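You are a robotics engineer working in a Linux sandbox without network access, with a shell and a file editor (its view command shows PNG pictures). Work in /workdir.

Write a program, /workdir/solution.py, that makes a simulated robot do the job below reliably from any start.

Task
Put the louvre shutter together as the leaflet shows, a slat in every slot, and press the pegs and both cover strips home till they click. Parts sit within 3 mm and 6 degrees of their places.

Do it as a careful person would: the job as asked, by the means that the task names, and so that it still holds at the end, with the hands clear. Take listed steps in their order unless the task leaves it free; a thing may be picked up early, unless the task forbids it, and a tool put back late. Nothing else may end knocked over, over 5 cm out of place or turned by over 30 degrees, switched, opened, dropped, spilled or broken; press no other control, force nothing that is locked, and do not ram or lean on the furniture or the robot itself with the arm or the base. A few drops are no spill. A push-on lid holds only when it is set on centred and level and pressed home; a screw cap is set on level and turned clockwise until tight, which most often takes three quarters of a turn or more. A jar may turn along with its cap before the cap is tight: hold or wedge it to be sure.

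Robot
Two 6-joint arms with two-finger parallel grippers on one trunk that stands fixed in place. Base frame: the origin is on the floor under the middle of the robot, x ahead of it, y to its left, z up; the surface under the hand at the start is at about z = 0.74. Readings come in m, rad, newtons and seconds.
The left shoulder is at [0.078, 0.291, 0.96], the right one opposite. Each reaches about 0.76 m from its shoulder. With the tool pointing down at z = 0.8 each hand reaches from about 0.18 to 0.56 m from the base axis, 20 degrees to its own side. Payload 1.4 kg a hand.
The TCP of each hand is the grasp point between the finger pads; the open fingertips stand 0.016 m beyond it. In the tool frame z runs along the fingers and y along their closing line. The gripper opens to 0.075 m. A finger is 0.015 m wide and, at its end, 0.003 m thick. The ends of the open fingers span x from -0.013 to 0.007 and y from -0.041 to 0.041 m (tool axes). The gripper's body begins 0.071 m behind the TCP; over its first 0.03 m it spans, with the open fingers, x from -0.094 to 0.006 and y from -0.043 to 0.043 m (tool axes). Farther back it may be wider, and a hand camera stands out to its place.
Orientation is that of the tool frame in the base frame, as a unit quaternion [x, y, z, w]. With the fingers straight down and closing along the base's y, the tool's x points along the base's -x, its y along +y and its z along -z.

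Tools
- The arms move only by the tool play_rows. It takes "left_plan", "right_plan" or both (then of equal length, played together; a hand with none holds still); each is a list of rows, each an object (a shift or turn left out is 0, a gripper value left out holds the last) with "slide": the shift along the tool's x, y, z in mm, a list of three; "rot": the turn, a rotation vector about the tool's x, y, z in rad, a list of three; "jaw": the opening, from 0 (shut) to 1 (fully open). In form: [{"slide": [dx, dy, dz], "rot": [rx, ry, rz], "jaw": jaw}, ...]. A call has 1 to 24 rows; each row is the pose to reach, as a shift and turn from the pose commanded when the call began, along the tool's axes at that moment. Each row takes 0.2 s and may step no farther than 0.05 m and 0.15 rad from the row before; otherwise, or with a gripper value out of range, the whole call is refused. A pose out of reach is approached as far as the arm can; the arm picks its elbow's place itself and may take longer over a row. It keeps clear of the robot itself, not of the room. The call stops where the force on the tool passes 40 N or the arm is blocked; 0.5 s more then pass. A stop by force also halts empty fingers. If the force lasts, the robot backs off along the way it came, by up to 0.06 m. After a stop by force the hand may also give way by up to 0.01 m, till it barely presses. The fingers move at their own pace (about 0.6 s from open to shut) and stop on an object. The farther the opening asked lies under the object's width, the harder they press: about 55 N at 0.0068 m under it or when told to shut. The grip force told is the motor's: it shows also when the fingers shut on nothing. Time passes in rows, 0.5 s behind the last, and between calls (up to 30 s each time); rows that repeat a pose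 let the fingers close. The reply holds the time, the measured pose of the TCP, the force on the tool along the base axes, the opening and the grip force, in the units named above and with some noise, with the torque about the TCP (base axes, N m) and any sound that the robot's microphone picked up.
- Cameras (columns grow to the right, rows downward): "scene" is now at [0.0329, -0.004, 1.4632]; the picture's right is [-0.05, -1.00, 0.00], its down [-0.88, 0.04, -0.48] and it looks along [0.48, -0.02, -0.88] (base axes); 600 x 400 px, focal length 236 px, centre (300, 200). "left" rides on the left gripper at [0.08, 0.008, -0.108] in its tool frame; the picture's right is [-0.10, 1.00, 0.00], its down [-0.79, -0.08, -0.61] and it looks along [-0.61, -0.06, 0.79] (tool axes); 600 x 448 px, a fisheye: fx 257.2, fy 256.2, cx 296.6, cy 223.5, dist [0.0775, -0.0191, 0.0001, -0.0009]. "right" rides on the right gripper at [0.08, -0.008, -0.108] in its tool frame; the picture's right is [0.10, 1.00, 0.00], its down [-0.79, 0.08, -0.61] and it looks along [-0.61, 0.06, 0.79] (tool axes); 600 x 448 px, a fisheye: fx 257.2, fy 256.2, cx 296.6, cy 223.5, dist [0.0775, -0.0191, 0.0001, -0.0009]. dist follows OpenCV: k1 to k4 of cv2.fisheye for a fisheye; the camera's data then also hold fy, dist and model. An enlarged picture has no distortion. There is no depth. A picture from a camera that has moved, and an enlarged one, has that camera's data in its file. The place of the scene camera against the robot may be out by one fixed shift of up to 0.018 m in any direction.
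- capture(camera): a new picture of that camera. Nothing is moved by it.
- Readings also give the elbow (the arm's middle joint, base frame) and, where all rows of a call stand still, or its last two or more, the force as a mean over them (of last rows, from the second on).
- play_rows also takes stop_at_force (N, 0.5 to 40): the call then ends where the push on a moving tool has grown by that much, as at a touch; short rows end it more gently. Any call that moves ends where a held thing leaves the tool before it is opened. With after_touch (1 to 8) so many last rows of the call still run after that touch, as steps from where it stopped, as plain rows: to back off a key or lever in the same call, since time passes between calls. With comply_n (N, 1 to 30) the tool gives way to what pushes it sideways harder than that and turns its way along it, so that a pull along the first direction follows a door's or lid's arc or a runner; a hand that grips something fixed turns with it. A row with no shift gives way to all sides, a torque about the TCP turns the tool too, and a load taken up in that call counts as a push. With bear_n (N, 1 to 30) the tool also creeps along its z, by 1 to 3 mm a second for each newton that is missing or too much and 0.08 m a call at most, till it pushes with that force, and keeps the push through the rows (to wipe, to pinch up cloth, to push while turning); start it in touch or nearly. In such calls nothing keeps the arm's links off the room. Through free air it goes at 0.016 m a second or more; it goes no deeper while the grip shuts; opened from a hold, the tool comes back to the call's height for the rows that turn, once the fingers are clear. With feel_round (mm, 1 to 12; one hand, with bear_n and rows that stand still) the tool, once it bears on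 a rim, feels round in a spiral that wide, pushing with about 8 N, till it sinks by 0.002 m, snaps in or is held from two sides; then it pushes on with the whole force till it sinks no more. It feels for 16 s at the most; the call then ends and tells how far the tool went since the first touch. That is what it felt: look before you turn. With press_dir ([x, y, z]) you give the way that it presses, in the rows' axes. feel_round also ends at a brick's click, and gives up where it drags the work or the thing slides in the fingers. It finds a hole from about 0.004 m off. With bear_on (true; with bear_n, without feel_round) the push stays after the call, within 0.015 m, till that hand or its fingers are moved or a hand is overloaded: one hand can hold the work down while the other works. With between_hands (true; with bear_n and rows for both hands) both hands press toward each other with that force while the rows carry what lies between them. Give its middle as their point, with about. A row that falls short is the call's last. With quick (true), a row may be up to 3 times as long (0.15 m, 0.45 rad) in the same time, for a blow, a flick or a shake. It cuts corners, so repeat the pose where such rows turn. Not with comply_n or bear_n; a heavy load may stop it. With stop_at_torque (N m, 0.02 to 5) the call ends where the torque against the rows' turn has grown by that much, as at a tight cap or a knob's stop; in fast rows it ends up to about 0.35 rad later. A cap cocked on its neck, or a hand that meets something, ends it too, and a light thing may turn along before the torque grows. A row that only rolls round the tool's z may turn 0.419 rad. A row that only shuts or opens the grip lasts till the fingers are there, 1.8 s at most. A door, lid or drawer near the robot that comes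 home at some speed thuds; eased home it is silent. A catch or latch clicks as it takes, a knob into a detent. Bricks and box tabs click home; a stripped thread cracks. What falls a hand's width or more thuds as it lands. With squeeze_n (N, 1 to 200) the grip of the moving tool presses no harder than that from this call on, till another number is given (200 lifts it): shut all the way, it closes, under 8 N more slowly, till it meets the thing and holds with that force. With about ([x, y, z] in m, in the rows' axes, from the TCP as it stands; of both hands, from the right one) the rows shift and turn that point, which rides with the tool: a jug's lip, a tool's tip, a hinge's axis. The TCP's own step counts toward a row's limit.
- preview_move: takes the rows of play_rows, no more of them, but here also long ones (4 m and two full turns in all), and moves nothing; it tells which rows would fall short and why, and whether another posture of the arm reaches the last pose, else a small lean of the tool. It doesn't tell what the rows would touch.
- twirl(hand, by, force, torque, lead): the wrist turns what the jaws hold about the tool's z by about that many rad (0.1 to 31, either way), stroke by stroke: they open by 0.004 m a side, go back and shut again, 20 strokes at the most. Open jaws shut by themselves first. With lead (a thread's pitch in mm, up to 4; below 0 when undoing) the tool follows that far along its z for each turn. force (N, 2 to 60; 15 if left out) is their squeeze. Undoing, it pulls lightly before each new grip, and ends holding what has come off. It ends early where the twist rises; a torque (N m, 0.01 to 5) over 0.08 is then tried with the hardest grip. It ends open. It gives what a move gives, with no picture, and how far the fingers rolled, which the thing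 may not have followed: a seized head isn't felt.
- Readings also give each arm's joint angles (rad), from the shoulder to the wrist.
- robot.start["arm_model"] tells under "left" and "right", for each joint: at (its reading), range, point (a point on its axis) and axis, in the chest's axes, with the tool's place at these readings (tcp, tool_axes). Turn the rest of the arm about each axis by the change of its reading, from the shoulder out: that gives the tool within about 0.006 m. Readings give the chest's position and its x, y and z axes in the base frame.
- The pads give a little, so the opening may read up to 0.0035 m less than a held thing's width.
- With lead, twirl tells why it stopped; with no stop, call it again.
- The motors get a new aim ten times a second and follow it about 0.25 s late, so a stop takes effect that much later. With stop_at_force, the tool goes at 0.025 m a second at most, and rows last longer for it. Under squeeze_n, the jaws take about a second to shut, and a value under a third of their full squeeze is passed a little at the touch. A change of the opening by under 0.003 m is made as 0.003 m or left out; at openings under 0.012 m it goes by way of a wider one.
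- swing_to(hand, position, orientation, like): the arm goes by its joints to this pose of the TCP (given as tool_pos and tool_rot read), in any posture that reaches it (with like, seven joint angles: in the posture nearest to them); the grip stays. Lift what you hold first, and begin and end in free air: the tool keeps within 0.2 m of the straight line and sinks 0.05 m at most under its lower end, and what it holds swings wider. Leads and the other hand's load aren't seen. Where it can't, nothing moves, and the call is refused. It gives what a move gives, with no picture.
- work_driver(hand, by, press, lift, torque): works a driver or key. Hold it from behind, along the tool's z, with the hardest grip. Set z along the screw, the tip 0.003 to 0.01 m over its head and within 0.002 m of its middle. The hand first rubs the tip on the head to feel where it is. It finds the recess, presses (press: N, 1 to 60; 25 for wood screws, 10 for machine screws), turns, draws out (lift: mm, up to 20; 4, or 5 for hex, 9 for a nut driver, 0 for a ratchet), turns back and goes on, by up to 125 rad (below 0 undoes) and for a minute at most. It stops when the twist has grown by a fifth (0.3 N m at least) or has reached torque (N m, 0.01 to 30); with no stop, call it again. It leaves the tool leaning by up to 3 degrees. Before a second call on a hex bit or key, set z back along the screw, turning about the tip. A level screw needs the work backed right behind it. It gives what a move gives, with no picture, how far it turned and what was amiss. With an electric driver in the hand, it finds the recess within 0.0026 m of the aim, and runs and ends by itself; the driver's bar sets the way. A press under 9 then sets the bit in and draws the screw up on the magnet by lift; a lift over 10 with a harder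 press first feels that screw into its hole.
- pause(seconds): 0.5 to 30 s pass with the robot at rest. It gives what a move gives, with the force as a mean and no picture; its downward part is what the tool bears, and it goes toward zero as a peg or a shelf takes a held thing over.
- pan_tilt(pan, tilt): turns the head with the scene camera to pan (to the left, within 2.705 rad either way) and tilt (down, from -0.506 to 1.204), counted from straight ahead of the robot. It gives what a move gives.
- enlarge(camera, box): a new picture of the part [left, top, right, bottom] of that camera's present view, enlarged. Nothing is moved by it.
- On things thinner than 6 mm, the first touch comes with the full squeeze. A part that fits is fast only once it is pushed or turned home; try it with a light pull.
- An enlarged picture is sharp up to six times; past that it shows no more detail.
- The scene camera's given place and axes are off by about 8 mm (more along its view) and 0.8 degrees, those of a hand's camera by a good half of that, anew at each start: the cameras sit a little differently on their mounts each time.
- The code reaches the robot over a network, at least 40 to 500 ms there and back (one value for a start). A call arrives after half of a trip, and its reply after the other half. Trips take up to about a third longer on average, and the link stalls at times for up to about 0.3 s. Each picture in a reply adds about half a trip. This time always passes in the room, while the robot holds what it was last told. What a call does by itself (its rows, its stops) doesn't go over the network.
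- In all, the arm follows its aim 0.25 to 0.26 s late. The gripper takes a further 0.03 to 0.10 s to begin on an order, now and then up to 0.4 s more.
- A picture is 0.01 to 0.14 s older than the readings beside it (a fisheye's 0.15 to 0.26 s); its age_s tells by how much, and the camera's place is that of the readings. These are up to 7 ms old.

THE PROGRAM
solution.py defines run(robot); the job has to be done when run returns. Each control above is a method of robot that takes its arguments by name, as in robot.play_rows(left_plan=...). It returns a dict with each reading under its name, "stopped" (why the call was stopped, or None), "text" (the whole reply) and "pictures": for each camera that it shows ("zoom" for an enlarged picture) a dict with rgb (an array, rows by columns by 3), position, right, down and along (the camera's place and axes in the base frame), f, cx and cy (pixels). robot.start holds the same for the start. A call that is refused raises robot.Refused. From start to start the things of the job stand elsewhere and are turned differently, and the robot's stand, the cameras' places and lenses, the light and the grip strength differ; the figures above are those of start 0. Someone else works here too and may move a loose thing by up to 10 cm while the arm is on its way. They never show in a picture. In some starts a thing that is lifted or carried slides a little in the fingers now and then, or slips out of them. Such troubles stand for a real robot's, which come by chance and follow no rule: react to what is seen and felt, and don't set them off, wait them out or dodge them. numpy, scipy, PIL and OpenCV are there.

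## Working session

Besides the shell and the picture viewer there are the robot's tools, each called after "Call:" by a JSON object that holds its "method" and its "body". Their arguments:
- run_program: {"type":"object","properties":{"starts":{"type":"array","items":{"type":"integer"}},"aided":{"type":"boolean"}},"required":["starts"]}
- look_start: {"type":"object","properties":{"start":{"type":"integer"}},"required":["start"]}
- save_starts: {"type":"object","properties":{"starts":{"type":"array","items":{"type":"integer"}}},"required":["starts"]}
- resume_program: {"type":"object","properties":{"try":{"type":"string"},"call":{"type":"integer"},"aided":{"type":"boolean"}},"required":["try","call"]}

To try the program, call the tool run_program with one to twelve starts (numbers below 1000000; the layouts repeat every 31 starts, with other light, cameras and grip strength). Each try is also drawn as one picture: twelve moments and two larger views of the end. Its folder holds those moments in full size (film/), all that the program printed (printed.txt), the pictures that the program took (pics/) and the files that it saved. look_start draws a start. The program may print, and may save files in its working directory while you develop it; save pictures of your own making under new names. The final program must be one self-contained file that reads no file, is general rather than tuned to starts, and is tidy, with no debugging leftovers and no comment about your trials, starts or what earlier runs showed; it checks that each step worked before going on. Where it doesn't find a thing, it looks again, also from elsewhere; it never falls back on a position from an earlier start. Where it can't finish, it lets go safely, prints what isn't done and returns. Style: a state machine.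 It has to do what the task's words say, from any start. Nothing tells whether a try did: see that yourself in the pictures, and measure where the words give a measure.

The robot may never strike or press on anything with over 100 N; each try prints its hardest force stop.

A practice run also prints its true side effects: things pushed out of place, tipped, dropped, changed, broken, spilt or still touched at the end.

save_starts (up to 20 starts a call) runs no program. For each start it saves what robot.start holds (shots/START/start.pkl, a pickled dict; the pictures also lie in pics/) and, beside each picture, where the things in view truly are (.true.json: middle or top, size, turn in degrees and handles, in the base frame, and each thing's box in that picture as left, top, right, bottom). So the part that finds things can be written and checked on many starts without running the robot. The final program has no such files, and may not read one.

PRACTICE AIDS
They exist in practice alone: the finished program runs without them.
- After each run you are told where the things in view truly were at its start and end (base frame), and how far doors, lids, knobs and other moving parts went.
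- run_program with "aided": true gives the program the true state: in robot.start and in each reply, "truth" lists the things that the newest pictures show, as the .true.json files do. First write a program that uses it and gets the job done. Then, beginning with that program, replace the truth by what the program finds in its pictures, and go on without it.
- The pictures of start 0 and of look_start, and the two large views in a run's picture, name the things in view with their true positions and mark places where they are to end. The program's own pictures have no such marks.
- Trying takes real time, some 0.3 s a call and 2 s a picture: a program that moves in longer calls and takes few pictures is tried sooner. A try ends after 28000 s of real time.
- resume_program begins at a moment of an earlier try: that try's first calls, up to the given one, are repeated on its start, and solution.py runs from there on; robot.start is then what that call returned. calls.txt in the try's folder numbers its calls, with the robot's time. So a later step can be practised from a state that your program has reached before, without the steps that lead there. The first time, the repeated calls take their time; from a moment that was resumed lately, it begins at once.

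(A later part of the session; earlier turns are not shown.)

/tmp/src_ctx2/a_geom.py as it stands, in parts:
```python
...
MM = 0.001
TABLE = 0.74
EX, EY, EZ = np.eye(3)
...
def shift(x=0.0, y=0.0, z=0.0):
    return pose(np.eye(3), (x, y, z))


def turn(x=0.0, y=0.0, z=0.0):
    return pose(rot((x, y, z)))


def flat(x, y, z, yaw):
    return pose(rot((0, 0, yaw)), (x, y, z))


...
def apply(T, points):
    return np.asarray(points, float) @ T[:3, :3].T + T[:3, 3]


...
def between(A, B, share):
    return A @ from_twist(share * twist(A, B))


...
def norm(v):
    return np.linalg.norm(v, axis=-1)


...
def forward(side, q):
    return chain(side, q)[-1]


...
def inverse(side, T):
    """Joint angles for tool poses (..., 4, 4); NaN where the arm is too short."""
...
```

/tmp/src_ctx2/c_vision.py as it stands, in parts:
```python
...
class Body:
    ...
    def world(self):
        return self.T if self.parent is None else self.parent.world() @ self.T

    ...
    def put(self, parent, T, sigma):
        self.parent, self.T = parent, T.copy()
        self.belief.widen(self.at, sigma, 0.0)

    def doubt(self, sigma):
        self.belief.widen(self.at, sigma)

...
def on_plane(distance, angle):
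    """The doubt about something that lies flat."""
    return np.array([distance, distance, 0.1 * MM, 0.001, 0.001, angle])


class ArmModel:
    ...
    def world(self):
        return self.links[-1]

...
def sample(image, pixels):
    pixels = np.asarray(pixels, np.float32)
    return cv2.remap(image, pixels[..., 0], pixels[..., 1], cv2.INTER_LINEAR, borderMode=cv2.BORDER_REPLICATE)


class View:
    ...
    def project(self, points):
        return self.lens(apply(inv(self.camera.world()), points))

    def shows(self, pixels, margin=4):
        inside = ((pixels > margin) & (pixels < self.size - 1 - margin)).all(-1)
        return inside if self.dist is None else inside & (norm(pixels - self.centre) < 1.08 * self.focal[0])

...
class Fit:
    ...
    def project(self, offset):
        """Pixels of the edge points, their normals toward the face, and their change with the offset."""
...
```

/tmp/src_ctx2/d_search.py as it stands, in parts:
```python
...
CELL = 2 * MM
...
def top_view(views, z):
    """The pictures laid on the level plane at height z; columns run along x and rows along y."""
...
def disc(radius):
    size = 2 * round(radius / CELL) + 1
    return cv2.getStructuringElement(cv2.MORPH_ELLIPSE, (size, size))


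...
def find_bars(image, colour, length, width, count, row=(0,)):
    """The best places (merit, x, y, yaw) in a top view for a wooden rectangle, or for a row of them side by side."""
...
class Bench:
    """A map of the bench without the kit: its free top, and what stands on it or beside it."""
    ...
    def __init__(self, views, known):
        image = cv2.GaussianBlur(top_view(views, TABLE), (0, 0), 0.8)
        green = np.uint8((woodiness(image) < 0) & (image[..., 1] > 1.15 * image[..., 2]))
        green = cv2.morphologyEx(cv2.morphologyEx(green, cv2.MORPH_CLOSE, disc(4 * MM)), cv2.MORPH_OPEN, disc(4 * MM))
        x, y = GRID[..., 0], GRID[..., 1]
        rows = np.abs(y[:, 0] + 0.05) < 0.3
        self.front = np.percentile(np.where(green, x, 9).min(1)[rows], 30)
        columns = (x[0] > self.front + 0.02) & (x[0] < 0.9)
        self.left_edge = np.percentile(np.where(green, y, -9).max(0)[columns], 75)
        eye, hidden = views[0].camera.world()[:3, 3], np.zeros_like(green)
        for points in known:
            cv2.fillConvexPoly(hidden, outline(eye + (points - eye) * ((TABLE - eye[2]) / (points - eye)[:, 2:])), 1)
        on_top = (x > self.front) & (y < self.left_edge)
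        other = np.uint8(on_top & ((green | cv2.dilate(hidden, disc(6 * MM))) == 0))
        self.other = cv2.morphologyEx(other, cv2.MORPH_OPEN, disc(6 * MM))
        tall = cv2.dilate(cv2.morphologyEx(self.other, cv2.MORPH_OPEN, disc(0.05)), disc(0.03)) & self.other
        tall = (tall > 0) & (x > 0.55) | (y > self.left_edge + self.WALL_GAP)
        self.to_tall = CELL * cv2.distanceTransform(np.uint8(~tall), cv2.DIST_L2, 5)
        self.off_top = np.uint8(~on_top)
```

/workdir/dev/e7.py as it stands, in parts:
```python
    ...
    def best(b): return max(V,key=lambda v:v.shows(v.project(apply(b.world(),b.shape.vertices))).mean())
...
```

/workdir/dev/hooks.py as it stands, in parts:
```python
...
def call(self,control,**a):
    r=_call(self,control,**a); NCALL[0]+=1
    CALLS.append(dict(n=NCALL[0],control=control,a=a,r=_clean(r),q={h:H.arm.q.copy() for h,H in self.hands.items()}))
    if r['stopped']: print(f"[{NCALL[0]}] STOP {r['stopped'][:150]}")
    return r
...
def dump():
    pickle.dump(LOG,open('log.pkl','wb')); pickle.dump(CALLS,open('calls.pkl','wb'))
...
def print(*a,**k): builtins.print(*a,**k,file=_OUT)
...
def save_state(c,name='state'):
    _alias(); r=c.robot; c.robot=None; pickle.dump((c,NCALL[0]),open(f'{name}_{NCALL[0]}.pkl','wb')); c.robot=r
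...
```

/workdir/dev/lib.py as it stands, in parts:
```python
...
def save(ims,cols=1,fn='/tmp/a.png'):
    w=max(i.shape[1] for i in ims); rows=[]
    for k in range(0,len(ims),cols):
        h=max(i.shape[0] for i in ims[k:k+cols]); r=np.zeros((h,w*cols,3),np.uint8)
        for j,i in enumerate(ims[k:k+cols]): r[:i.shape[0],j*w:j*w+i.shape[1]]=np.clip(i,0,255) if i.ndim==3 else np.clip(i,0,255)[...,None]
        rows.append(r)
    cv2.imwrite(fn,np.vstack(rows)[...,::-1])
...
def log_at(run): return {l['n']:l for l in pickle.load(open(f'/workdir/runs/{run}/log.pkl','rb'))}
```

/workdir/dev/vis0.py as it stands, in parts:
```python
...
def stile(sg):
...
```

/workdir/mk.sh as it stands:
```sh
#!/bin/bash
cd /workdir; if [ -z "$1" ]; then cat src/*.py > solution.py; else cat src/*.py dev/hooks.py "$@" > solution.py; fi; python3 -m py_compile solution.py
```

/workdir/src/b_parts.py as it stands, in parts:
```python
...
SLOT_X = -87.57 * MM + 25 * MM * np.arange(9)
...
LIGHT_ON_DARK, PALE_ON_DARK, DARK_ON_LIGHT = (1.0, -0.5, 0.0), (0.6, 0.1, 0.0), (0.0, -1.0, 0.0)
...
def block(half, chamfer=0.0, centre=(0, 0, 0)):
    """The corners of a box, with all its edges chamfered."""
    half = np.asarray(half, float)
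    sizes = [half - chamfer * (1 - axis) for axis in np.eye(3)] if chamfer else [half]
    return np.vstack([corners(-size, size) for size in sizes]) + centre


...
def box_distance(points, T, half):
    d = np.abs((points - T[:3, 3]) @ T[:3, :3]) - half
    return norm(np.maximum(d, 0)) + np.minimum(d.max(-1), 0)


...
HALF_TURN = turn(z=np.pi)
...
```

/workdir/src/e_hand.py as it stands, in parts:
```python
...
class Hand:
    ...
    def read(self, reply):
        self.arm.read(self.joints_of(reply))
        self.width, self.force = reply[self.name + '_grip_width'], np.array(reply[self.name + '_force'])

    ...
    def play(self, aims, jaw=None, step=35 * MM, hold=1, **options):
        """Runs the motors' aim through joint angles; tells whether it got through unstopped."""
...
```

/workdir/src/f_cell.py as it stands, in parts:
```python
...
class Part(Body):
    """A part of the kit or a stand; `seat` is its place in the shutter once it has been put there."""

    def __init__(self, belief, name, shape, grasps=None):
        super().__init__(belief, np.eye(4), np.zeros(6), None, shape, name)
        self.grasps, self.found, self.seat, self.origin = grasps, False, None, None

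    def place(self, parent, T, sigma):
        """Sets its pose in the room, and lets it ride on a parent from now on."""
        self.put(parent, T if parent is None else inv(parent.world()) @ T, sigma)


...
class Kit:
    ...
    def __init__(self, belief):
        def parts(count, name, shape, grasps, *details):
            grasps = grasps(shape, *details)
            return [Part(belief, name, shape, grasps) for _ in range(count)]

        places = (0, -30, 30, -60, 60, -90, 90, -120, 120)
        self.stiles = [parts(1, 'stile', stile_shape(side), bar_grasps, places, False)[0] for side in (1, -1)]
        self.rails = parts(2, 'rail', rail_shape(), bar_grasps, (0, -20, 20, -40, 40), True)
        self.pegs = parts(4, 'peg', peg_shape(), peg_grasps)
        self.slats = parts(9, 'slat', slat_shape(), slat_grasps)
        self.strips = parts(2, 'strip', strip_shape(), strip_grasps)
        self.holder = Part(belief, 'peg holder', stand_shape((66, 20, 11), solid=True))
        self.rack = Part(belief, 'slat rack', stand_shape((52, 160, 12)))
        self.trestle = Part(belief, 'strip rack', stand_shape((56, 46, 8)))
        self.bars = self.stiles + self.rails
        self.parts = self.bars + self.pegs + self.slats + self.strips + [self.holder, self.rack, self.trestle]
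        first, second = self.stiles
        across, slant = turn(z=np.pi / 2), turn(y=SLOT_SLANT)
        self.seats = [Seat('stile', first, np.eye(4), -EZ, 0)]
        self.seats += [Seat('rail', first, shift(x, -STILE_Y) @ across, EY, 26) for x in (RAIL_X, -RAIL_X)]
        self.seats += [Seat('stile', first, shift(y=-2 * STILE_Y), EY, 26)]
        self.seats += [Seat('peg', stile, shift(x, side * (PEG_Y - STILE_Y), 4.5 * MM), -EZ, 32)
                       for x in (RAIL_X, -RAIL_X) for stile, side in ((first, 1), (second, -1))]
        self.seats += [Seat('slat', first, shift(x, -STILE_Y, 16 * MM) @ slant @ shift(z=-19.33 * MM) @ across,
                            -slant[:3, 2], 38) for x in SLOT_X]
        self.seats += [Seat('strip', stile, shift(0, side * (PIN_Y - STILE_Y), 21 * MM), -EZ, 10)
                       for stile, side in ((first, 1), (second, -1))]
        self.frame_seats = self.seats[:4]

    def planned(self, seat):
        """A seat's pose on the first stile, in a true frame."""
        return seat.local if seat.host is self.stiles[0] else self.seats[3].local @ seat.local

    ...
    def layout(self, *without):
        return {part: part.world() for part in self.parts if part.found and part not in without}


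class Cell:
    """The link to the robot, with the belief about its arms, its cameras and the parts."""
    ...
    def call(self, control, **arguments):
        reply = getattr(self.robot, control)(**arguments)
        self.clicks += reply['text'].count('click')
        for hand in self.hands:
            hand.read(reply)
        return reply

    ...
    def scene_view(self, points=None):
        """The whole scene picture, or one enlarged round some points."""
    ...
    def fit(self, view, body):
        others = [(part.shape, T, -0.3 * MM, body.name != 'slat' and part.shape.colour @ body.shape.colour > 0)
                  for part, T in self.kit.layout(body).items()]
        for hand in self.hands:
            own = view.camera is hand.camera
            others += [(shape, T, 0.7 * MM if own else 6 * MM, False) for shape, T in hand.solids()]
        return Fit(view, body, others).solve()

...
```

View /tmp/a.png

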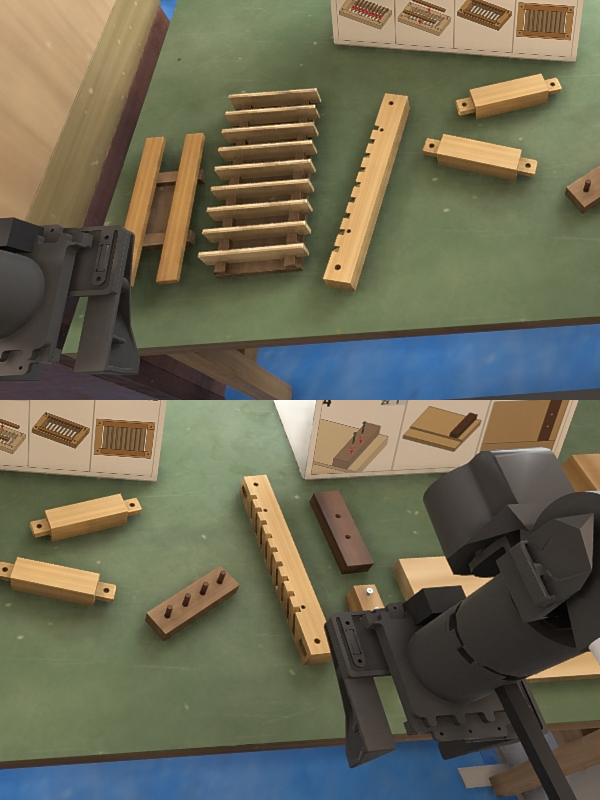

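```bash
cd /workdir && python3 - <<'E'
import re
p='src/f_cell.py'; s=open(p).read()
s=s.replace('''    """A part of the kit or a stand; `seat` is its place in the shutter once it has been put there."""

    def __init__(self, belief, name, shape, grasps=None):
        super().__init__(belief, np.eye(4), np.zeros(6), None, shape, name)
        self.grasps, self.found, self.seat, self.origin = grasps, False, None, None
''','''    """A part of the kit or a stand; `seat` is its place in the shutter once it has been put there."""

    def __init__(self, belief, name, shape, grasps=None):
        super().__init__(belief, np.eye(4), np.zeros(6), None, shape, name)
        self.grasps, self.found, self.seat, self.origin = grasps, False, None, None

    def known(self):
        return self.found and (not isinstance(self.parent, Part) or self.parent.known())
''')
s=s.replace('''        self.bars = self.stiles + self.rails
''','''        self.stock(self.holder, self.pegs, (32, 0, 0), 14.5, (0.2, 0.2, 0.3, 10, 10, 0))
        self.stock(self.rack, self.slats, (0, 33, 0), 16, (1.5, 0.5, 0.2, 20, 2, 8))
        self.stock(self.trestle, self.strips, (0, 57, 0), 13, (1.5, 1.5, 1, 2, 2, 10))
        self.bars = self.stiles + self.rails
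''')
s=s.replace('''    def planned(self, seat):''','''    @staticmethod
    def stock(stand, parts, pitch, height, sigma):
        """Sets parts in a row on their stand; the measures are in mm and mrad."""
        for k, part in enumerate(parts):
            place = np.array(pitch) * (k - (len(parts) - 1) / 2) + height * EZ
            part.put(stand, shift(*place * MM), np.array(sigma) * MM)
            part.found = True

    def carried_by(self, parent):
        return [part for part in self.parts if part.parent is parent]

    def planned(self, seat):''')
s=s.replace("if part.found and part not in without}","if part.known() and part not in without}")
open(p,'w').write(s)
p='src/d_search.py'; s=open(p).read()
s=s.replace('''        self.other = cv2.morphologyEx(other, cv2.MORPH_OPEN, disc(6 * MM))
        tall = cv2.dilate(cv2.morphologyEx(self.other, cv2.MORPH_OPEN, disc(0.05)), disc(0.03)) & self.other
        tall = (tall > 0) & (x > 0.55) | (y > self.left_edge + self.WALL_GAP)
        self.to_tall = CELL * cv2.distanceTransform(np.uint8(~tall), cv2.DIST_L2, 5)
        self.off_top = np.uint8(~on_top)
''','''        other = cv2.morphologyEx(other, cv2.MORPH_OPEN, disc(6 * MM))
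        tall = cv2.dilate(cv2.morphologyEx(other, cv2.MORPH_OPEN, disc(0.05)), disc(0.03)) & other
        tall = (tall > 0) & (x > 0.55) | (y > self.left_edge + self.WALL_GAP)
        self.to_low, self.to_tall, self.room = (CELL * cv2.distanceTransform(np.uint8(~taken), cv2.DIST_L2, 5)
                                                for taken in (other > 0, tall, (other > 0) | ~on_top))
''')
open(p,'w').write(s)
p='dev/hooks.py'; s=open(p).read()
s=s.replace("q={h:H.arm.q.copy() for h,H in self.hands.items()}","q={H.name:H.arm.q.copy() for H in self.hands}")
open(p,'w').write(s)
E
cat > src/g_survey.py <<'E'


# ---------------------------------------------------------------- the survey with the scene camera

BAR_Z = TABLE + 16 * MM
ROUGH = on_plane(4 * MM, 0.03)


class Survey:
    """Confirms the parts that are known and searches the bench for the others."""

    def __init__(self, cell):
        self.cell, self.kit = cell, cell.kit
        overview = cell.scene_view()
        self.tiles = [cell.scene_view([(x, y, BAR_Z) for x in (0.2, 0.86) for y in span])
                      for span in ((-0.1, 0.52), (-0.64, -0.02))]
        self.views = self.tiles + [overview]
        self.confirm()
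        self.find_stiles()
        self.find_rails()
        self.find_holder()
        self.find_row(self.kit.rack, (0, 1, 0))
        self.find_row(self.kit.trestle, LIGHT_ON_DARK)
        self.bench = Bench(self.views, [apply(T, block(part.shape.half)) for part, T in self.kit.layout().items()])

    def view_of(self, part):
        points = apply(part.world(), block(part.shape.half))
        return max(self.tiles, key=lambda view: view.shows(view.project(points)).mean())

    def close_view(self, part):
        return self.cell.scene_view(apply(part.world(), block(part.shape.half + 15 * MM)))

    def see(self, part, least=0.5):
        """Looks for a part, or for a stand by the parts in it."""
        if part.shape.pieces:
            return self.cell.see(self.view_of(part), part, least)
        parts = self.kit.carried_by(part)
        if parts and np.mean([self.cell.fit(self.view_of(p), p).score for p in parts[::3] + parts[-1:]]) < least - 0.05:
            return False
        for p in parts:
            self.cell.see(self.view_of(p), p, least - 0.1)
        return True

    def confirm(self):
        for part in self.kit.carried_by(None):
            if part.found:
                part.doubt(on_plane(2 * MM, 0.01))
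                part.found = self.see(part)

    def rectangles(self, z, colour, half, count, **more):
        """Poses of likely tops of things at height z that are not part of a bar that is known."""
        known = [(T, part.shape.half) for part, T in self.kit.layout().items() if part in self.kit.bars]
        found = find_bars(top_view(self.views, z), colour, 2 * half[0], 2 * half[1], count, **more)
        return [flat(x, y, z, yaw) for _, x, y, yaw in found
                if all(box_distance(np.array([x, y, BAR_Z]), *box) > 0 for box in known)]

    def best_of(self, part, poses, least):
        """Puts a part at the pose that fits the picture best."""
        fits = []
        for T in poses:
            part.place(None, T, ROUGH)
            fits.append((self.cell.fit(self.view_of(part), part).score, T))
            if fits[-1][0] > 0.85:
                break
        score, T = max(fits, key=lambda fit: fit[0], default=(0, part.world()))
        part.place(None, T, ROUGH)
        part.found = score > least and self.see(part, least)
        return part.found

    def end_notch(self, view, T, side):
        """How much more the top is marked at the last slot's notch than at the other end."""
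        patch = np.array([(x, -side * y, 16) for x in np.linspace(-3, 3, 5) for y in (12, 14, 16)]) * MM
        marks = []
        for x in (SLOT_X[-1], -SLOT_X[-1]):
            notch, face = (sample(view.rgb[..., 1], view.project(apply(T, patch + (x, side * y, 0)))[None])
                           for y in (0, 20 * MM))
            marks.append(np.abs(notch / np.median(face) - 1).mean())
        return marks[0] - marks[1]

    def find_stiles(self):
        """The two stiles are mirror images; they differ in the end at which the last slot comes out."""
        missing = [stile for stile in self.kit.stiles if not stile.found]
        for T in self.rectangles(BAR_Z + 16 * MM, LIGHT_ON_DARK, missing[0].shape.half, 5) if missing else ():
            probe, side = missing[0], 1 if missing[0] is self.kit.stiles[0] else -1
            fits = []
            for flip in (np.eye(4), HALF_TURN):
                probe.place(None, T @ shift(z=-16 * MM) @ flip, ROUGH)
                fits.append((self.cell.fit(self.view_of(probe), probe).score, probe.world()))
            if self.best_of(probe, [max(fits, key=lambda fit: fit[0])[1]], 0.55):
                view = self.close_view(probe)
                self.cell.see(view, probe)
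                if self.end_notch(view, probe.world(), side) < 0:
                    probe.found = False
                    if len(missing) == 1 or not self.best_of(missing[1], [probe.world() @ HALF_TURN], 0.55):
                        continue
                missing = [stile for stile in missing if not stile.found]
            if not missing:
                break

    def find_rails(self):
        missing = [rail for rail in self.kit.rails if not rail.found]
        poses = self.rectangles(BAR_Z + 16 * MM, LIGHT_ON_DARK, (0.06, 0.018), 14) if missing else []
        for rail in missing:
            if self.best_of(rail, [T @ shift(z=-16 * MM) for T in poses], 0.6):
                poses = [T for T in poses if norm((T - rail.world())[:2, 3]) > 30 * MM]

    def find_holder(self):
        """The holder is told from other blocks by the pegs that stand in it."""
        holder, pegs = self.kit.holder, self.kit.carried_by(self.kit.holder)
        if holder.found:
            return
        poses = self.rectangles(TABLE + 22 * MM, holder.shape.colour, holder.shape.half, 12)
        for T, flip in itertools.product(poses, (np.eye(4), HALF_TURN)[:1 + (0 < len(pegs) < 4)]):
            holder.place(None, T @ shift(z=-11 * MM) @ flip, ROUGH)
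            holder.found = True
            if self.cell.fit(self.view_of(holder), holder).score > 0.45:
                view = self.close_view(holder)
                if self.cell.see(view, holder) and self.standing(view, pegs):
                    return
            holder.found = False

    def standing(self, view, pegs):
        scores = [self.cell.fit(view, peg).score for peg in pegs]
        print('pegs', np.round(scores, 2))
        return not pegs or np.mean(scores) > 0.35

    def find_row(self, stand, colour):
        """Finds a rack by the parts that lie side by side in it."""
        parts = self.kit.carried_by(stand)
        if stand.found or not parts:
            return
        offsets, half = np.array([part.T[1, 3] for part in parts]), parts[0].shape.half
        top = parts[0].T[2, 3] + half[2]
        for side in (1, -1):
            for T in self.rectangles(TABLE + stand.shape.half[2] + top, colour, half, 3, row=side * offsets):
                stand.place(None, T @ shift(z=-top) @ turn(z=np.pi * (side < 0)), on_plane(2.5 * MM, 0.015))
                stand.found = True
                stand.found = self.see(stand)
                if stand.found:
                    return
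E
cat > dev/s2.py <<'E'
def park0(c):
    h=c.left; A=forward(1,h.aim); P=forward(1,h.rest)
    h.play([inverse(1,between(A,P,t)) for t in np.linspace(.1,1,10)])
    c.right.play([c.right.rest])
    c.call('pan_tilt',pan=-.08,tilt=1.0); c.call('pause',seconds=.5)
def run(robot):
    try:
        c=Cell(robot); park0(c); t=time.process_time(); sv=Survey(c); c.bench=sv.bench
        print('survey',time.process_time()-t,[p.name for p in c.kit.parts if not p.known()])
        c.overview=None; save_state(c)
    except Exception: print(traceback.format_exc())
    dump()
E
./mk.sh dev/s2.py
```

```text
(no output)
```

Call:
{"method": "run_program", "body": {"starts": [0,1,2,3,4,5,6,7,8,9], "aided": true}}

```text
start 0: the program ran to its end; ended at 32 s after 15 calls; force stops 0; side effects: none; picture: runs/024_start0/film.png
truly, at the start (base frame, m): slotted stile middle [0.308, -0.033, 0.756], turned -86.0 degrees; slotted stile middle [0.387, -0.454, 0.756], turned 1.0 degrees; tenoned rail middle [0.458, -0.167, 0.756], turned -4.0 degrees; tenoned rail middle [0.508, -0.011, 0.756], turned 78.0 degrees; louvre slat middle [0.274, 0.231, 0.768], turned -5.0 degrees; louvre slat middle [0.307, 0.228, 0.768], turned -5.0 degrees; louvre slat middle [0.34, 0.225, 0.768], turned -5.0 degrees; louvre slat middle [0.373, 0.223, 0.768], turned -5.0 degrees; louvre slat middle [0.406, 0.22, 0.768], turned -5.0 degrees; louvre slat middle [0.439, 0.217, 0.768], turned -5.0 degrees; louvre slat middle [0.472, 0.214, 0.768], turned -5.0 degrees; louvre slat middle [0.505, 0.211, 0.768], turned -5.0 degrees; louvre slat middle [0.537, 0.209, 0.768], turned -5.0 degrees; walnut peg middle [0.33, -0.258, 0.765], turned 100.0 degrees; walnut peg middle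 [0.335, -0.29, 0.765], turned 100.0 degrees; walnut peg middle [0.341, -0.321, 0.765], turned 100.0 degrees
truly, at the end (base frame, m): slotted stile middle [0.308, -0.033, 0.756], turned -86.0 degrees; slotted stile middle [0.387, -0.454, 0.756], turned 1.0 degrees; tenoned rail middle [0.458, -0.167, 0.756], turned -4.0 degrees; tenoned rail middle [0.508, -0.011, 0.756], turned 78.0 degrees; louvre slat middle [0.274, 0.231, 0.768], turned -5.0 degrees; louvre slat middle [0.307, 0.228, 0.768], turned -5.0 degrees; louvre slat middle [0.34, 0.225, 0.768], turned -5.0 degrees; louvre slat middle [0.373, 0.223, 0.768], turned -5.0 degrees; louvre slat middle [0.406, 0.22, 0.768], turned -5.0 degrees; louvre slat middle [0.439, 0.217, 0.768], turned -5.0 degrees; louvre slat middle [0.472, 0.214, 0.768], turned -5.0 degrees; louvre slat middle [0.505, 0.211, 0.768], turned -5.0 degrees; louvre slat middle [0.537, 0.209, 0.768], turned -5.0 degrees; walnut peg middle [0.33, -0.258, 0.765], turned 100.0 degrees; walnut peg middle [0.335, -0.29, 0.765], turned 100.0 degrees; walnut peg middle [0.341, -0.321, 0.765], turned 100.0 degrees

start 1: the program ran to its end; ended at 32 s after 14 calls; force stops 0; side effects: none; picture: runs/024_start1/film.png
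truly, at the start (base frame, m): slotted stile middle [0.651, -0.063, 0.756], turned 90.0 degrees; slotted stile middle [0.505, -0.446, 0.756], turned -3.0 degrees; tenoned rail middle [0.416, -0.052, 0.756], turned -130.0 degrees; tenoned rail middle [0.569, -0.309, 0.756], turned -61.0 degrees; louvre slat middle [0.318, 0.196, 0.768], turned -3.0 degrees; louvre slat middle [0.351, 0.194, 0.768], turned -3.0 degrees; louvre slat middle [0.384, 0.193, 0.768], turned -3.0 degrees; louvre slat middle [0.417, 0.191, 0.768], turned -3.0 degrees; louvre slat middle [0.45, 0.189, 0.768], turned -3.0 degrees; louvre slat middle [0.483, 0.188, 0.768], turned -3.0 degrees; louvre slat middle [0.516, 0.186, 0.768], turned -3.0 degrees; louvre slat middle [0.549, 0.184, 0.768], turned -3.0 degrees; louvre slat middle [0.581, 0.183, 0.768], turned -3.0 degrees; walnut peg middle [0.439, -0.293, 0.765], turned 56.0 degrees; walnut peg middle [0.421, -0.32, 0.765], turned 56.0 degrees; walnut peg middle [0.403, -0.347, 0.765], turned 56.0 degrees
truly, at the end (base frame, m): slotted stile middle [0.651, -0.063, 0.756], turned 90.0 degrees; slotted stile middle [0.505, -0.446, 0.756], turned -3.0 degrees; tenoned rail middle [0.416, -0.052, 0.756], turned -130.0 degrees; tenoned rail middle [0.569, -0.309, 0.756], turned -61.0 degrees; louvre slat middle [0.318, 0.196, 0.768], turned -3.0 degrees; louvre slat middle [0.351, 0.194, 0.768], turned -3.0 degrees; louvre slat middle [0.384, 0.193, 0.768], turned -3.0 degrees; louvre slat middle [0.417, 0.191, 0.768], turned -3.0 degrees; louvre slat middle [0.45, 0.189, 0.768], turned -3.0 degrees; louvre slat middle [0.483, 0.188, 0.768], turned -3.0 degrees; louvre slat middle [0.516, 0.186, 0.768], turned -3.0 degrees; louvre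 slat middle [0.549, 0.184, 0.768], turned -3.0 degrees; louvre slat middle [0.581, 0.183, 0.768], turned -3.0 degrees; walnut peg middle [0.439, -0.293, 0.765], turned 56.0 degrees; walnut peg middle [0.421, -0.32, 0.765], turned 56.0 degrees; walnut peg middle [0.403, -0.347, 0.765], turned 56.0 degrees

start 2: the program ran to its end; ended at 28 s after 14 calls; force stops 0; side effects: none; picture: runs/024_start2/film.png
truly, at the start (base frame, m): slotted stile middle [0.571, -0.032, 0.756], turned 102.0 degrees; slotted stile middle [0.512, -0.289, 0.756], turned -179.0 degrees; tenoned rail middle [0.447, -0.05, 0.756], turned 13.0 degrees; tenoned rail middle [0.341, -0.09, 0.756], turned 1.0 degrees; louvre slat middle [0.343, 0.242, 0.768], turned 1.0 degrees; louvre slat middle [0.376, 0.243, 0.768], turned 1.0 degrees; louvre slat middle [0.409, 0.243, 0.768], turned 1.0 degrees; louvre slat middle [0.442, 0.244, 0.768], turned 1.0 degrees; louvre slat middle [0.475, 0.244, 0.768], turned 1.0 degrees; louvre slat middle [0.508, 0.245, 0.768], turned 1.0 degrees; louvre slat middle [0.541, 0.245, 0.768], turned 1.0 degrees; louvre slat middle [0.574, 0.246, 0.768], turned 1.0 degrees; louvre slat middle [0.607, 0.247, 0.768], turned 1.0 degrees; walnut peg middle [0.267, -0.175, 0.765], turned 99.0 degrees; walnut peg middle [0.272, -0.207, 0.765], turned 99.0 degrees; walnut peg middle [0.277, -0.238, 0.765], turned 99.0 degrees
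truly, at the end (base frame, m): slotted stile middle [0.571, -0.032, 0.756], turned 102.0 degrees; slotted stile middle [0.512, -0.289, 0.756], turned -179.0 degrees; tenoned rail middle [0.447, -0.05, 0.756], turned 13.0 degrees; tenoned rail middle [0.341, -0.09, 0.756], turned 1.0 degrees; louvre slat middle [0.343, 0.242, 0.768], turned 1.0 degrees; louvre slat middle [0.376, 0.243, 0.768], turned 1.0 degrees; louvre slat middle [0.409, 0.243, 0.768], turned 1.0 degrees; louvre slat middle [0.442, 0.244, 0.768], turned 1.0 degrees; louvre slat middle [0.475, 0.244, 0.768], turned 1.0 degrees; louvre slat middle [0.508, 0.245, 0.768], turned 1.0 degrees; louvre slat middle [0.541, 0.245, 0.768], turned 1.0 degrees; louvre slat middle [0.574, 0.246, 0.768], turned 1.0 degrees; louvre slat middle [0.607, 0.247, 0.768], turned 1.0 degrees; walnut peg middle [0.267, -0.175, 0.765], turned 99.0 degrees; walnut peg middle [0.272, -0.207, 0.765], turned 99.0 degrees; walnut peg middle [0.277, -0.238, 0.765], turned 99.0 degrees

start 3: the program ran to its end; ended at 24 s after 11 calls; force stops 0; side effects: none; picture: runs/024_start3/film.png
truly, at the start (base frame, m): slotted stile middle [0.481, 0.12, 0.756], turned 167.0 degrees; slotted stile middle [0.526, -0.371, 0.756], turned 3.0 degrees; tenoned rail middle [0.516, -0.039, 0.756], turned 162.0 degrees; tenoned rail middle [0.629, -0.093, 0.756], turned 12.0 degrees; louvre slat middle [0.376, 0.267, 0.768], turned 2.0 degrees; louvre slat middle [0.409, 0.268, 0.768], turned 2.0 degrees; louvre slat middle [0.442, 0.269, 0.768], turned 2.0 degrees; louvre slat middle [0.475, 0.27, 0.768], turned 2.0 degrees; louvre slat middle [0.508, 0.271, 0.768], turned 2.0 degrees; louvre slat middle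 [0.541, 0.272, 0.768], turned 2.0 degrees; louvre slat middle [0.574, 0.273, 0.768], turned 2.0 degrees; louvre slat middle [0.606, 0.274, 0.768], turned 2.0 degrees; louvre slat middle [0.639, 0.275, 0.768], turned 2.0 degrees; walnut peg middle [0.446, -0.188, 0.765], turned 121.0 degrees; walnut peg middle [0.463, -0.215, 0.765], turned 121.0 degrees; walnut peg middle [0.479, -0.243, 0.765], turned 121.0 degrees
truly, at the end (base frame, m): slotted stile middle [0.481, 0.12, 0.756], turned 167.0 degrees; slotted stile middle [0.526, -0.371, 0.756], turned 3.0 degrees; tenoned rail middle [0.516, -0.039, 0.756], turned 162.0 degrees; tenoned rail middle [0.629, -0.093, 0.756], turned 12.0 degrees; louvre slat middle [0.376, 0.267, 0.768], turned 2.0 degrees; louvre slat middle [0.409, 0.268, 0.768], turned 2.0 degrees; louvre slat middle [0.442, 0.269, 0.768], turned 2.0 degrees; louvre slat middle [0.475, 0.27, 0.768], turned 2.0 degrees; louvre slat middle [0.508, 0.271, 0.768], turned 2.0 degrees; louvre slat middle [0.541, 0.272, 0.768], turned 2.0 degrees; louvre slat middle [0.574, 0.273, 0.768], turned 2.0 degrees; louvre slat middle [0.606, 0.274, 0.768], turned 2.0 degrees; louvre slat middle [0.639, 0.275, 0.768], turned 2.0 degrees; walnut peg middle [0.446, -0.188, 0.765], turned 121.0 degrees; walnut peg middle [0.463, -0.215, 0.765], turned 121.0 degrees; walnut peg middle [0.479, -0.243, 0.765], turned 121.0 degrees

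start 4: the program ran to its end; ended at 36 s after 11 calls; force stops 0; side effects: none; picture: runs/024_start4/film.png
truly, at the start (base frame, m): slotted stile middle [0.515, 0.067, 0.756], turned -160.0 degrees; slotted stile middle [0.499, -0.082, 0.756], turned 4.0 degrees; tenoned rail middle [0.626, -0.228, 0.756], turned -89.0 degrees; tenoned rail middle [0.589, -0.3, 0.756], turned 91.0 degrees; louvre slat middle [0.367, 0.236, 0.768], turned 0.0 degrees; louvre slat middle [0.4, 0.236, 0.768], turned 0.0 degrees; louvre slat middle [0.433, 0.236, 0.768], turned 0.0 degrees; louvre slat middle [0.466, 0.236, 0.768], turned 0.0 degrees; louvre slat middle [0.499, 0.236, 0.768], turned 0.0 degrees; louvre slat middle [0.532, 0.236, 0.768], turned 0.0 degrees; louvre slat middle [0.565, 0.236, 0.768], turned 0.0 degrees; louvre slat middle [0.598, 0.235, 0.768], turned 0.0 degrees; louvre slat middle [0.631, 0.235, 0.768], turned 0.0 degrees; walnut peg middle [0.431, -0.224, 0.765], turned 71.0 degrees; walnut peg middle [0.42, -0.254, 0.765], turned 71.0 degrees; walnut peg middle [0.41, -0.284, 0.765], turned 71.0 degrees
truly, at the end (base frame, m): slotted stile middle [0.515, 0.067, 0.756], turned -160.0 degrees; slotted stile middle [0.499, -0.082, 0.756], turned 4.0 degrees; tenoned rail middle [0.626, -0.228, 0.756], turned -89.0 degrees; tenoned rail middle [0.589, -0.3, 0.756], turned 91.0 degrees; louvre slat middle [0.367, 0.236, 0.768], turned 0.0 degrees; louvre slat middle [0.4, 0.236, 0.768], turned 0.0 degrees; louvre slat middle [0.433, 0.236, 0.768], turned 0.0 degrees; louvre slat middle [0.466, 0.236, 0.768], turned 0.0 degrees; louvre slat middle [0.499, 0.236, 0.768], turned 0.0 degrees; louvre slat middle [0.532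, 0.236, 0.768], turned 0.0 degrees; louvre slat middle [0.565, 0.236, 0.768], turned 0.0 degrees; louvre slat middle [0.598, 0.235, 0.768], turned 0.0 degrees; louvre slat middle [0.631, 0.235, 0.768], turned 0.0 degrees; walnut peg middle [0.431, -0.224, 0.765], turned 71.0 degrees; walnut peg middle [0.42, -0.254, 0.765], turned 71.0 degrees; walnut peg middle [0.41, -0.284, 0.765], turned 71.0 degrees

start 5: the program ran to its end; ended at 27 s after 11 calls; force stops 0; side effects: none; picture: runs/024_start5/film.png
truly, at the start (base frame, m): slotted stile middle [0.531, -0.033, 0.756], turned -22.0 degrees; slotted stile middle [0.65, -0.345, 0.756], turned -8.0 degrees; tenoned rail middle [0.511, -0.191, 0.756], turned -82.0 degrees; tenoned rail middle [0.57, -0.258, 0.756], turned -91.0 degrees; louvre slat middle [0.382, 0.23, 0.768], turned 7.0 degrees; louvre slat middle [0.414, 0.234, 0.768], turned 7.0 degrees; louvre slat middle [0.447, 0.239, 0.768], turned 7.0 degrees; louvre slat middle [0.48, 0.243, 0.768], turned 7.0 degrees; louvre slat middle [0.513, 0.247, 0.768], turned 7.0 degrees; louvre slat middle [0.545, 0.252, 0.768], turned 7.0 degrees; louvre slat middle [0.578, 0.256, 0.768], turned 7.0 degrees; louvre slat middle [0.611, 0.26, 0.768], turned 7.0 degrees; louvre slat middle [0.643, 0.264, 0.768], turned 7.0 degrees; walnut peg middle [0.383, -0.208, 0.765], turned 86.0 degrees; walnut peg middle [0.38, -0.24, 0.765], turned 86.0 degrees; walnut peg middle [0.378, -0.272, 0.765], turned 86.0 degrees
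truly, at the end (base frame, m): slotted stile middle [0.531, -0.033, 0.756], turned -22.0 degrees; slotted stile middle [0.65, -0.345, 0.756], turned -8.0 degrees; tenoned rail middle [0.511, -0.191, 0.756], turned -82.0 degrees; tenoned rail middle [0.57, -0.258, 0.756], turned -91.0 degrees; louvre slat middle [0.382, 0.23, 0.768], turned 7.0 degrees; louvre slat middle [0.414, 0.234, 0.768], turned 7.0 degrees; louvre slat middle [0.447, 0.239, 0.768], turned 7.0 degrees; louvre slat middle [0.48, 0.243, 0.768], turned 7.0 degrees; louvre slat middle [0.513, 0.247, 0.768], turned 7.0 degrees; louvre slat middle [0.545, 0.252, 0.768], turned 7.0 degrees; louvre slat middle [0.578, 0.256, 0.768], turned 7.0 degrees; louvre slat middle [0.611, 0.26, 0.768], turned 7.0 degrees; louvre slat middle [0.643, 0.264, 0.768], turned 7.0 degrees; walnut peg middle [0.383, -0.208, 0.765], turned 86.0 degrees; walnut peg middle [0.38, -0.24, 0.765], turned 86.0 degrees; walnut peg middle [0.378, -0.272, 0.765], turned 86.0 degrees

start 6: the program ran to its end; ended at 31 s after 13 calls; force stops 0; side effects: none; picture: runs/024_start6/film.png
truly, at the start (base frame, m): slotted stile middle [0.527, -0.131, 0.756], turned -86.0 degrees; slotted stile middle [0.467, -0.409, 0.756], turned -11.0 degrees; tenoned rail middle [0.426, -0.183, 0.756], turned -19.0 degrees; tenoned rail middle [0.435, -0.322, 0.756], turned -89.0 degrees; louvre slat middle [0.255, 0.192, 0.768], turned 2.0 degrees; louvre slat middle [0.288, 0.194, 0.768], turned 2.0 degrees; louvre slat middle [0.321, 0.195, 0.768], turned 2.0 degrees; louvre slat middle [0.354, 0.196, 0.768], turned 2.0 degrees; louvre slat middle [0.387, 0.198, 0.768], turned 2.0 degrees; louvre slat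 middle [0.42, 0.199, 0.768], turned 2.0 degrees; louvre slat middle [0.453, 0.201, 0.768], turned 2.0 degrees; louvre slat middle [0.486, 0.202, 0.768], turned 2.0 degrees; louvre slat middle [0.519, 0.203, 0.768], turned 2.0 degrees; walnut peg middle [0.248, -0.192, 0.765], turned 96.0 degrees; walnut peg middle [0.251, -0.224, 0.765], turned 96.0 degrees; walnut peg middle [0.255, -0.256, 0.765], turned 96.0 degrees
truly, at the end (base frame, m): slotted stile middle [0.527, -0.131, 0.756], turned -86.0 degrees; slotted stile middle [0.467, -0.409, 0.756], turned -11.0 degrees; tenoned rail middle [0.426, -0.183, 0.756], turned -19.0 degrees; tenoned rail middle [0.435, -0.322, 0.756], turned -89.0 degrees; louvre slat middle [0.255, 0.192, 0.768], turned 2.0 degrees; louvre slat middle [0.288, 0.194, 0.768], turned 2.0 degrees; louvre slat middle [0.321, 0.195, 0.768], turned 2.0 degrees; louvre slat middle [0.354, 0.196, 0.768], turned 2.0 degrees; louvre slat middle [0.387, 0.198, 0.768], turned 2.0 degrees; louvre slat middle [0.42, 0.199, 0.768], turned 2.0 degrees; louvre slat middle [0.453, 0.201, 0.768], turned 2.0 degrees; louvre slat middle [0.486, 0.202, 0.768], turned 2.0 degrees; louvre slat middle [0.519, 0.203, 0.768], turned 2.0 degrees; walnut peg middle [0.248, -0.192, 0.765], turned 96.0 degrees; walnut peg middle [0.251, -0.224, 0.765], turned 96.0 degrees; walnut peg middle [0.255, -0.256, 0.765], turned 96.0 degrees

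start 7: the program ran to its end; ended at 25 s after 13 calls; force stops 0; side effects: none; picture: runs/024_start7/film.png
truly, at the start (base frame, m): slotted stile middle [0.315, -0.089, 0.756], turned 91.0 degrees; slotted stile middle [0.566, -0.471, 0.756], turned 4.0 degrees; tenoned rail middle [0.459, -0.273, 0.756], turned -177.0 degrees; tenoned rail middle [0.577, -0.13, 0.756], turned 18.0 degrees; louvre slat middle [0.34, 0.153, 0.768], turned 4.0 degrees; louvre slat middle [0.373, 0.156, 0.768], turned 4.0 degrees; louvre slat middle [0.406, 0.158, 0.768], turned 4.0 degrees; louvre slat middle [0.439, 0.16, 0.768], turned 4.0 degrees; louvre slat middle [0.472, 0.163, 0.768], turned 4.0 degrees; louvre slat middle [0.505, 0.165, 0.768], turned 4.0 degrees; louvre slat middle [0.538, 0.168, 0.768], turned 4.0 degrees; louvre slat middle [0.571, 0.17, 0.768], turned 4.0 degrees; louvre slat middle [0.603, 0.173, 0.768], turned 4.0 degrees; walnut peg middle [0.349, -0.317, 0.765], turned 79.0 degrees; walnut peg middle [0.343, -0.348, 0.765], turned 79.0 degrees; walnut peg middle [0.337, -0.38, 0.765], turned 79.0 degrees
truly, at the end (base frame, m): slotted stile middle [0.315, -0.089, 0.756], turned 91.0 degrees; slotted stile middle [0.566, -0.471, 0.756], turned 4.0 degrees; tenoned rail middle [0.459, -0.273, 0.756], turned -177.0 degrees; tenoned rail middle [0.577, -0.13, 0.756], turned 18.0 degrees; louvre slat middle [0.34, 0.153, 0.768], turned 4.0 degrees; louvre slat middle [0.373, 0.156, 0.768], turned 4.0 degrees; louvre slat middle [0.406, 0.158, 0.768], turned 4.0 degrees; louvre slat middle [0.439, 0.16, 0.768], turned 4.0 degrees; louvre slat middle [0.472, 0.163, 0.768], turned 4.0 degrees; louvre slat middle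 [0.505, 0.165, 0.768], turned 4.0 degrees; louvre slat middle [0.538, 0.168, 0.768], turned 4.0 degrees; louvre slat middle [0.571, 0.17, 0.768], turned 4.0 degrees; louvre slat middle [0.603, 0.173, 0.768], turned 4.0 degrees; walnut peg middle [0.349, -0.317, 0.765], turned 79.0 degrees; walnut peg middle [0.343, -0.348, 0.765], turned 79.0 degrees; walnut peg middle [0.337, -0.38, 0.765], turned 79.0 degrees

start 8: the program ran to its end; ended at 32 s after 13 calls; force stops 0; side effects: none; picture: runs/024_start8/film.png
truly, at the start (base frame, m): slotted stile middle [0.567, -0.046, 0.756], turned -98.0 degrees; slotted stile middle [0.47, -0.457, 0.756], turned -2.0 degrees; tenoned rail middle [0.405, -0.145, 0.756], turned -147.0 degrees; tenoned rail middle [0.564, -0.324, 0.756], turned 64.0 degrees; louvre slat middle [0.303, 0.205, 0.768], turned 0.0 degrees; louvre slat middle [0.336, 0.205, 0.768], turned 0.0 degrees; louvre slat middle [0.369, 0.205, 0.768], turned 0.0 degrees; louvre slat middle [0.402, 0.206, 0.768], turned 0.0 degrees; louvre slat middle [0.435, 0.206, 0.768], turned 0.0 degrees; louvre slat middle [0.468, 0.206, 0.768], turned 0.0 degrees; louvre slat middle [0.501, 0.206, 0.768], turned 0.0 degrees; louvre slat middle [0.534, 0.206, 0.768], turned 0.0 degrees; louvre slat middle [0.567, 0.207, 0.768], turned 0.0 degrees; walnut peg middle [0.268, -0.279, 0.765], turned 111.0 degrees; walnut peg middle [0.279, -0.309, 0.765], turned 111.0 degrees; walnut peg middle [0.291, -0.339, 0.765], turned 111.0 degrees
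truly, at the end (base frame, m): slotted stile middle [0.567, -0.046, 0.756], turned -98.0 degrees; slotted stile middle [0.47, -0.457, 0.756], turned -2.0 degrees; tenoned rail middle [0.405, -0.145, 0.756], turned -147.0 degrees; tenoned rail middle [0.564, -0.324, 0.756], turned 64.0 degrees; louvre slat middle [0.303, 0.205, 0.768], turned 0.0 degrees; louvre slat middle [0.336, 0.205, 0.768], turned 0.0 degrees; louvre slat middle [0.369, 0.205, 0.768], turned 0.0 degrees; louvre slat middle [0.402, 0.206, 0.768], turned 0.0 degrees; louvre slat middle [0.435, 0.206, 0.768], turned 0.0 degrees; louvre slat middle [0.468, 0.206, 0.768], turned 0.0 degrees; louvre slat middle [0.501, 0.206, 0.768], turned 0.0 degrees; louvre slat middle [0.534, 0.206, 0.768], turned 0.0 degrees; louvre slat middle [0.567, 0.207, 0.768], turned 0.0 degrees; walnut peg middle [0.268, -0.279, 0.765], turned 111.0 degrees; walnut peg middle [0.279, -0.309, 0.765], turned 111.0 degrees; walnut peg middle [0.291, -0.339, 0.765], turned 111.0 degrees

start 9: the program ran to its end; ended at 33 s after 12 calls; force stops 0; side effects: none; picture: runs/024_start9/film.png
truly, at the start (base frame, m): slotted stile middle [0.628, -0.046, 0.756], turned 95.0 degrees; slotted stile middle [0.637, -0.311, 0.756], turned -162.0 degrees; tenoned rail middle [0.566, -0.442, 0.756], turned 86.0 degrees; tenoned rail middle [0.474, -0.017, 0.756], turned 83.0 degrees; louvre slat middle [0.388, 0.216, 0.768], turned 3.0 degrees; louvre slat middle [0.421, 0.218, 0.768], turned 3.0 degrees; louvre slat middle [0.454, 0.22, 0.768], turned 3.0 degrees; louvre slat middle [0.487, 0.222, 0.768], turned 3.0 degrees; louvre slat middle [0.52, 0.224, 0.768], turned 3.0 degrees; louvre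 slat middle [0.553, 0.226, 0.768], turned 3.0 degrees; louvre slat middle [0.586, 0.228, 0.768], turned 3.0 degrees; louvre slat middle [0.619, 0.23, 0.768], turned 3.0 degrees; louvre slat middle [0.652, 0.232, 0.768], turned 3.0 degrees; walnut peg middle [0.409, -0.294, 0.765], turned 103.0 degrees; walnut peg middle [0.416, -0.325, 0.765], turned 103.0 degrees; walnut peg middle [0.424, -0.356, 0.765], turned 103.0 degrees
truly, at the end (base frame, m): slotted stile middle [0.628, -0.046, 0.756], turned 95.0 degrees; slotted stile middle [0.637, -0.311, 0.756], turned -162.0 degrees; tenoned rail middle [0.566, -0.442, 0.756], turned 86.0 degrees; tenoned rail middle [0.474, -0.017, 0.756], turned 83.0 degrees; louvre slat middle [0.388, 0.216, 0.768], turned 3.0 degrees; louvre slat middle [0.421, 0.218, 0.768], turned 3.0 degrees; louvre slat middle [0.454, 0.22, 0.768], turned 3.0 degrees; louvre slat middle [0.487, 0.222, 0.768], turned 3.0 degrees; louvre slat middle [0.52, 0.224, 0.768], turned 3.0 degrees; louvre slat middle [0.553, 0.226, 0.768], turned 3.0 degrees; louvre slat middle [0.586, 0.228, 0.768], turned 3.0 degrees; louvre slat middle [0.619, 0.23, 0.768], turned 3.0 degrees; louvre slat middle [0.652, 0.232, 0.768], turned 3.0 degrees; walnut peg middle [0.409, -0.294, 0.765], turned 103.0 degrees; walnut peg middle [0.416, -0.325, 0.765], turned 103.0 degrees; walnut peg middle [0.424, -0.356, 0.765], turned 103.0 degrees
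```

```bash
cd /workdir; for s in 0 1 2 3 4 5 6 7 8 9; do echo "== $s" $(cat runs/024_start$s/out.txt | tr '\n' ' '); done; cat > /tmp/v.py <<'E'
exec(open('/workdir/dev/lib.py').read())
ims=[]
for s in (0,1,3,6):
    L=list(log_at(f'024_start{s}').values())
    ims+=[L[2]['pic']['rgb'],L[-1]['pic']['rgb']]
save(ims,2)
E
python3 /tmp/v.py
```

```text
== 0 pegs [0.83 0. 0. 0. ] pegs [0. 0. 0. 0.] survey 30.042559249 ['peg', 'peg', 'peg', 'peg', 'peg holder']
== 1 pegs [0.23 0.3 0.22 0.22] pegs [0. 0. 0. 0.] survey 26.519567026 ['peg', 'peg', 'peg', 'peg', 'peg holder']
== 2 pegs [0. 0. 0. 0.] pegs [0. 0. 0.13 0. ] survey 26.848119829999998 ['peg', 'peg', 'peg', 'peg', 'peg holder']
== 3 pegs [0.95 0. 0. 0. ] survey 25.591351193 ['peg', 'peg', 'peg', 'peg', 'peg holder']
== 4 pegs [0. 0. 0. 0.] survey 30.120232659999996 ['peg', 'peg', 'peg', 'peg', 'peg holder']
== 5 pegs [0. 0. 0. 0.] pegs [0. 0. 0. 0.] survey 26.355885293 ['peg', 'peg', 'peg', 'peg', 'peg holder']
== 6 pegs [0. 0. 0. 0.] pegs [0.01 0.01 0. 0. ] survey 29.332701626 ['peg', 'peg', 'peg', 'peg', 'peg holder']
== 7 pegs [0. 0. 0. 0.] survey 25.665054098 ['peg', 'peg', 'peg', 'peg', 'peg holder']
== 8 pegs [0.96 0. 0. 0. ] survey 28.566551513 ['peg', 'peg', 'peg', 'peg', 'peg holder']
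== 9 pegs [0.93 0. 0. 0. ] survey 28.974179403 ['peg', 'peg', 'peg', 'peg', 'peg holder']
```

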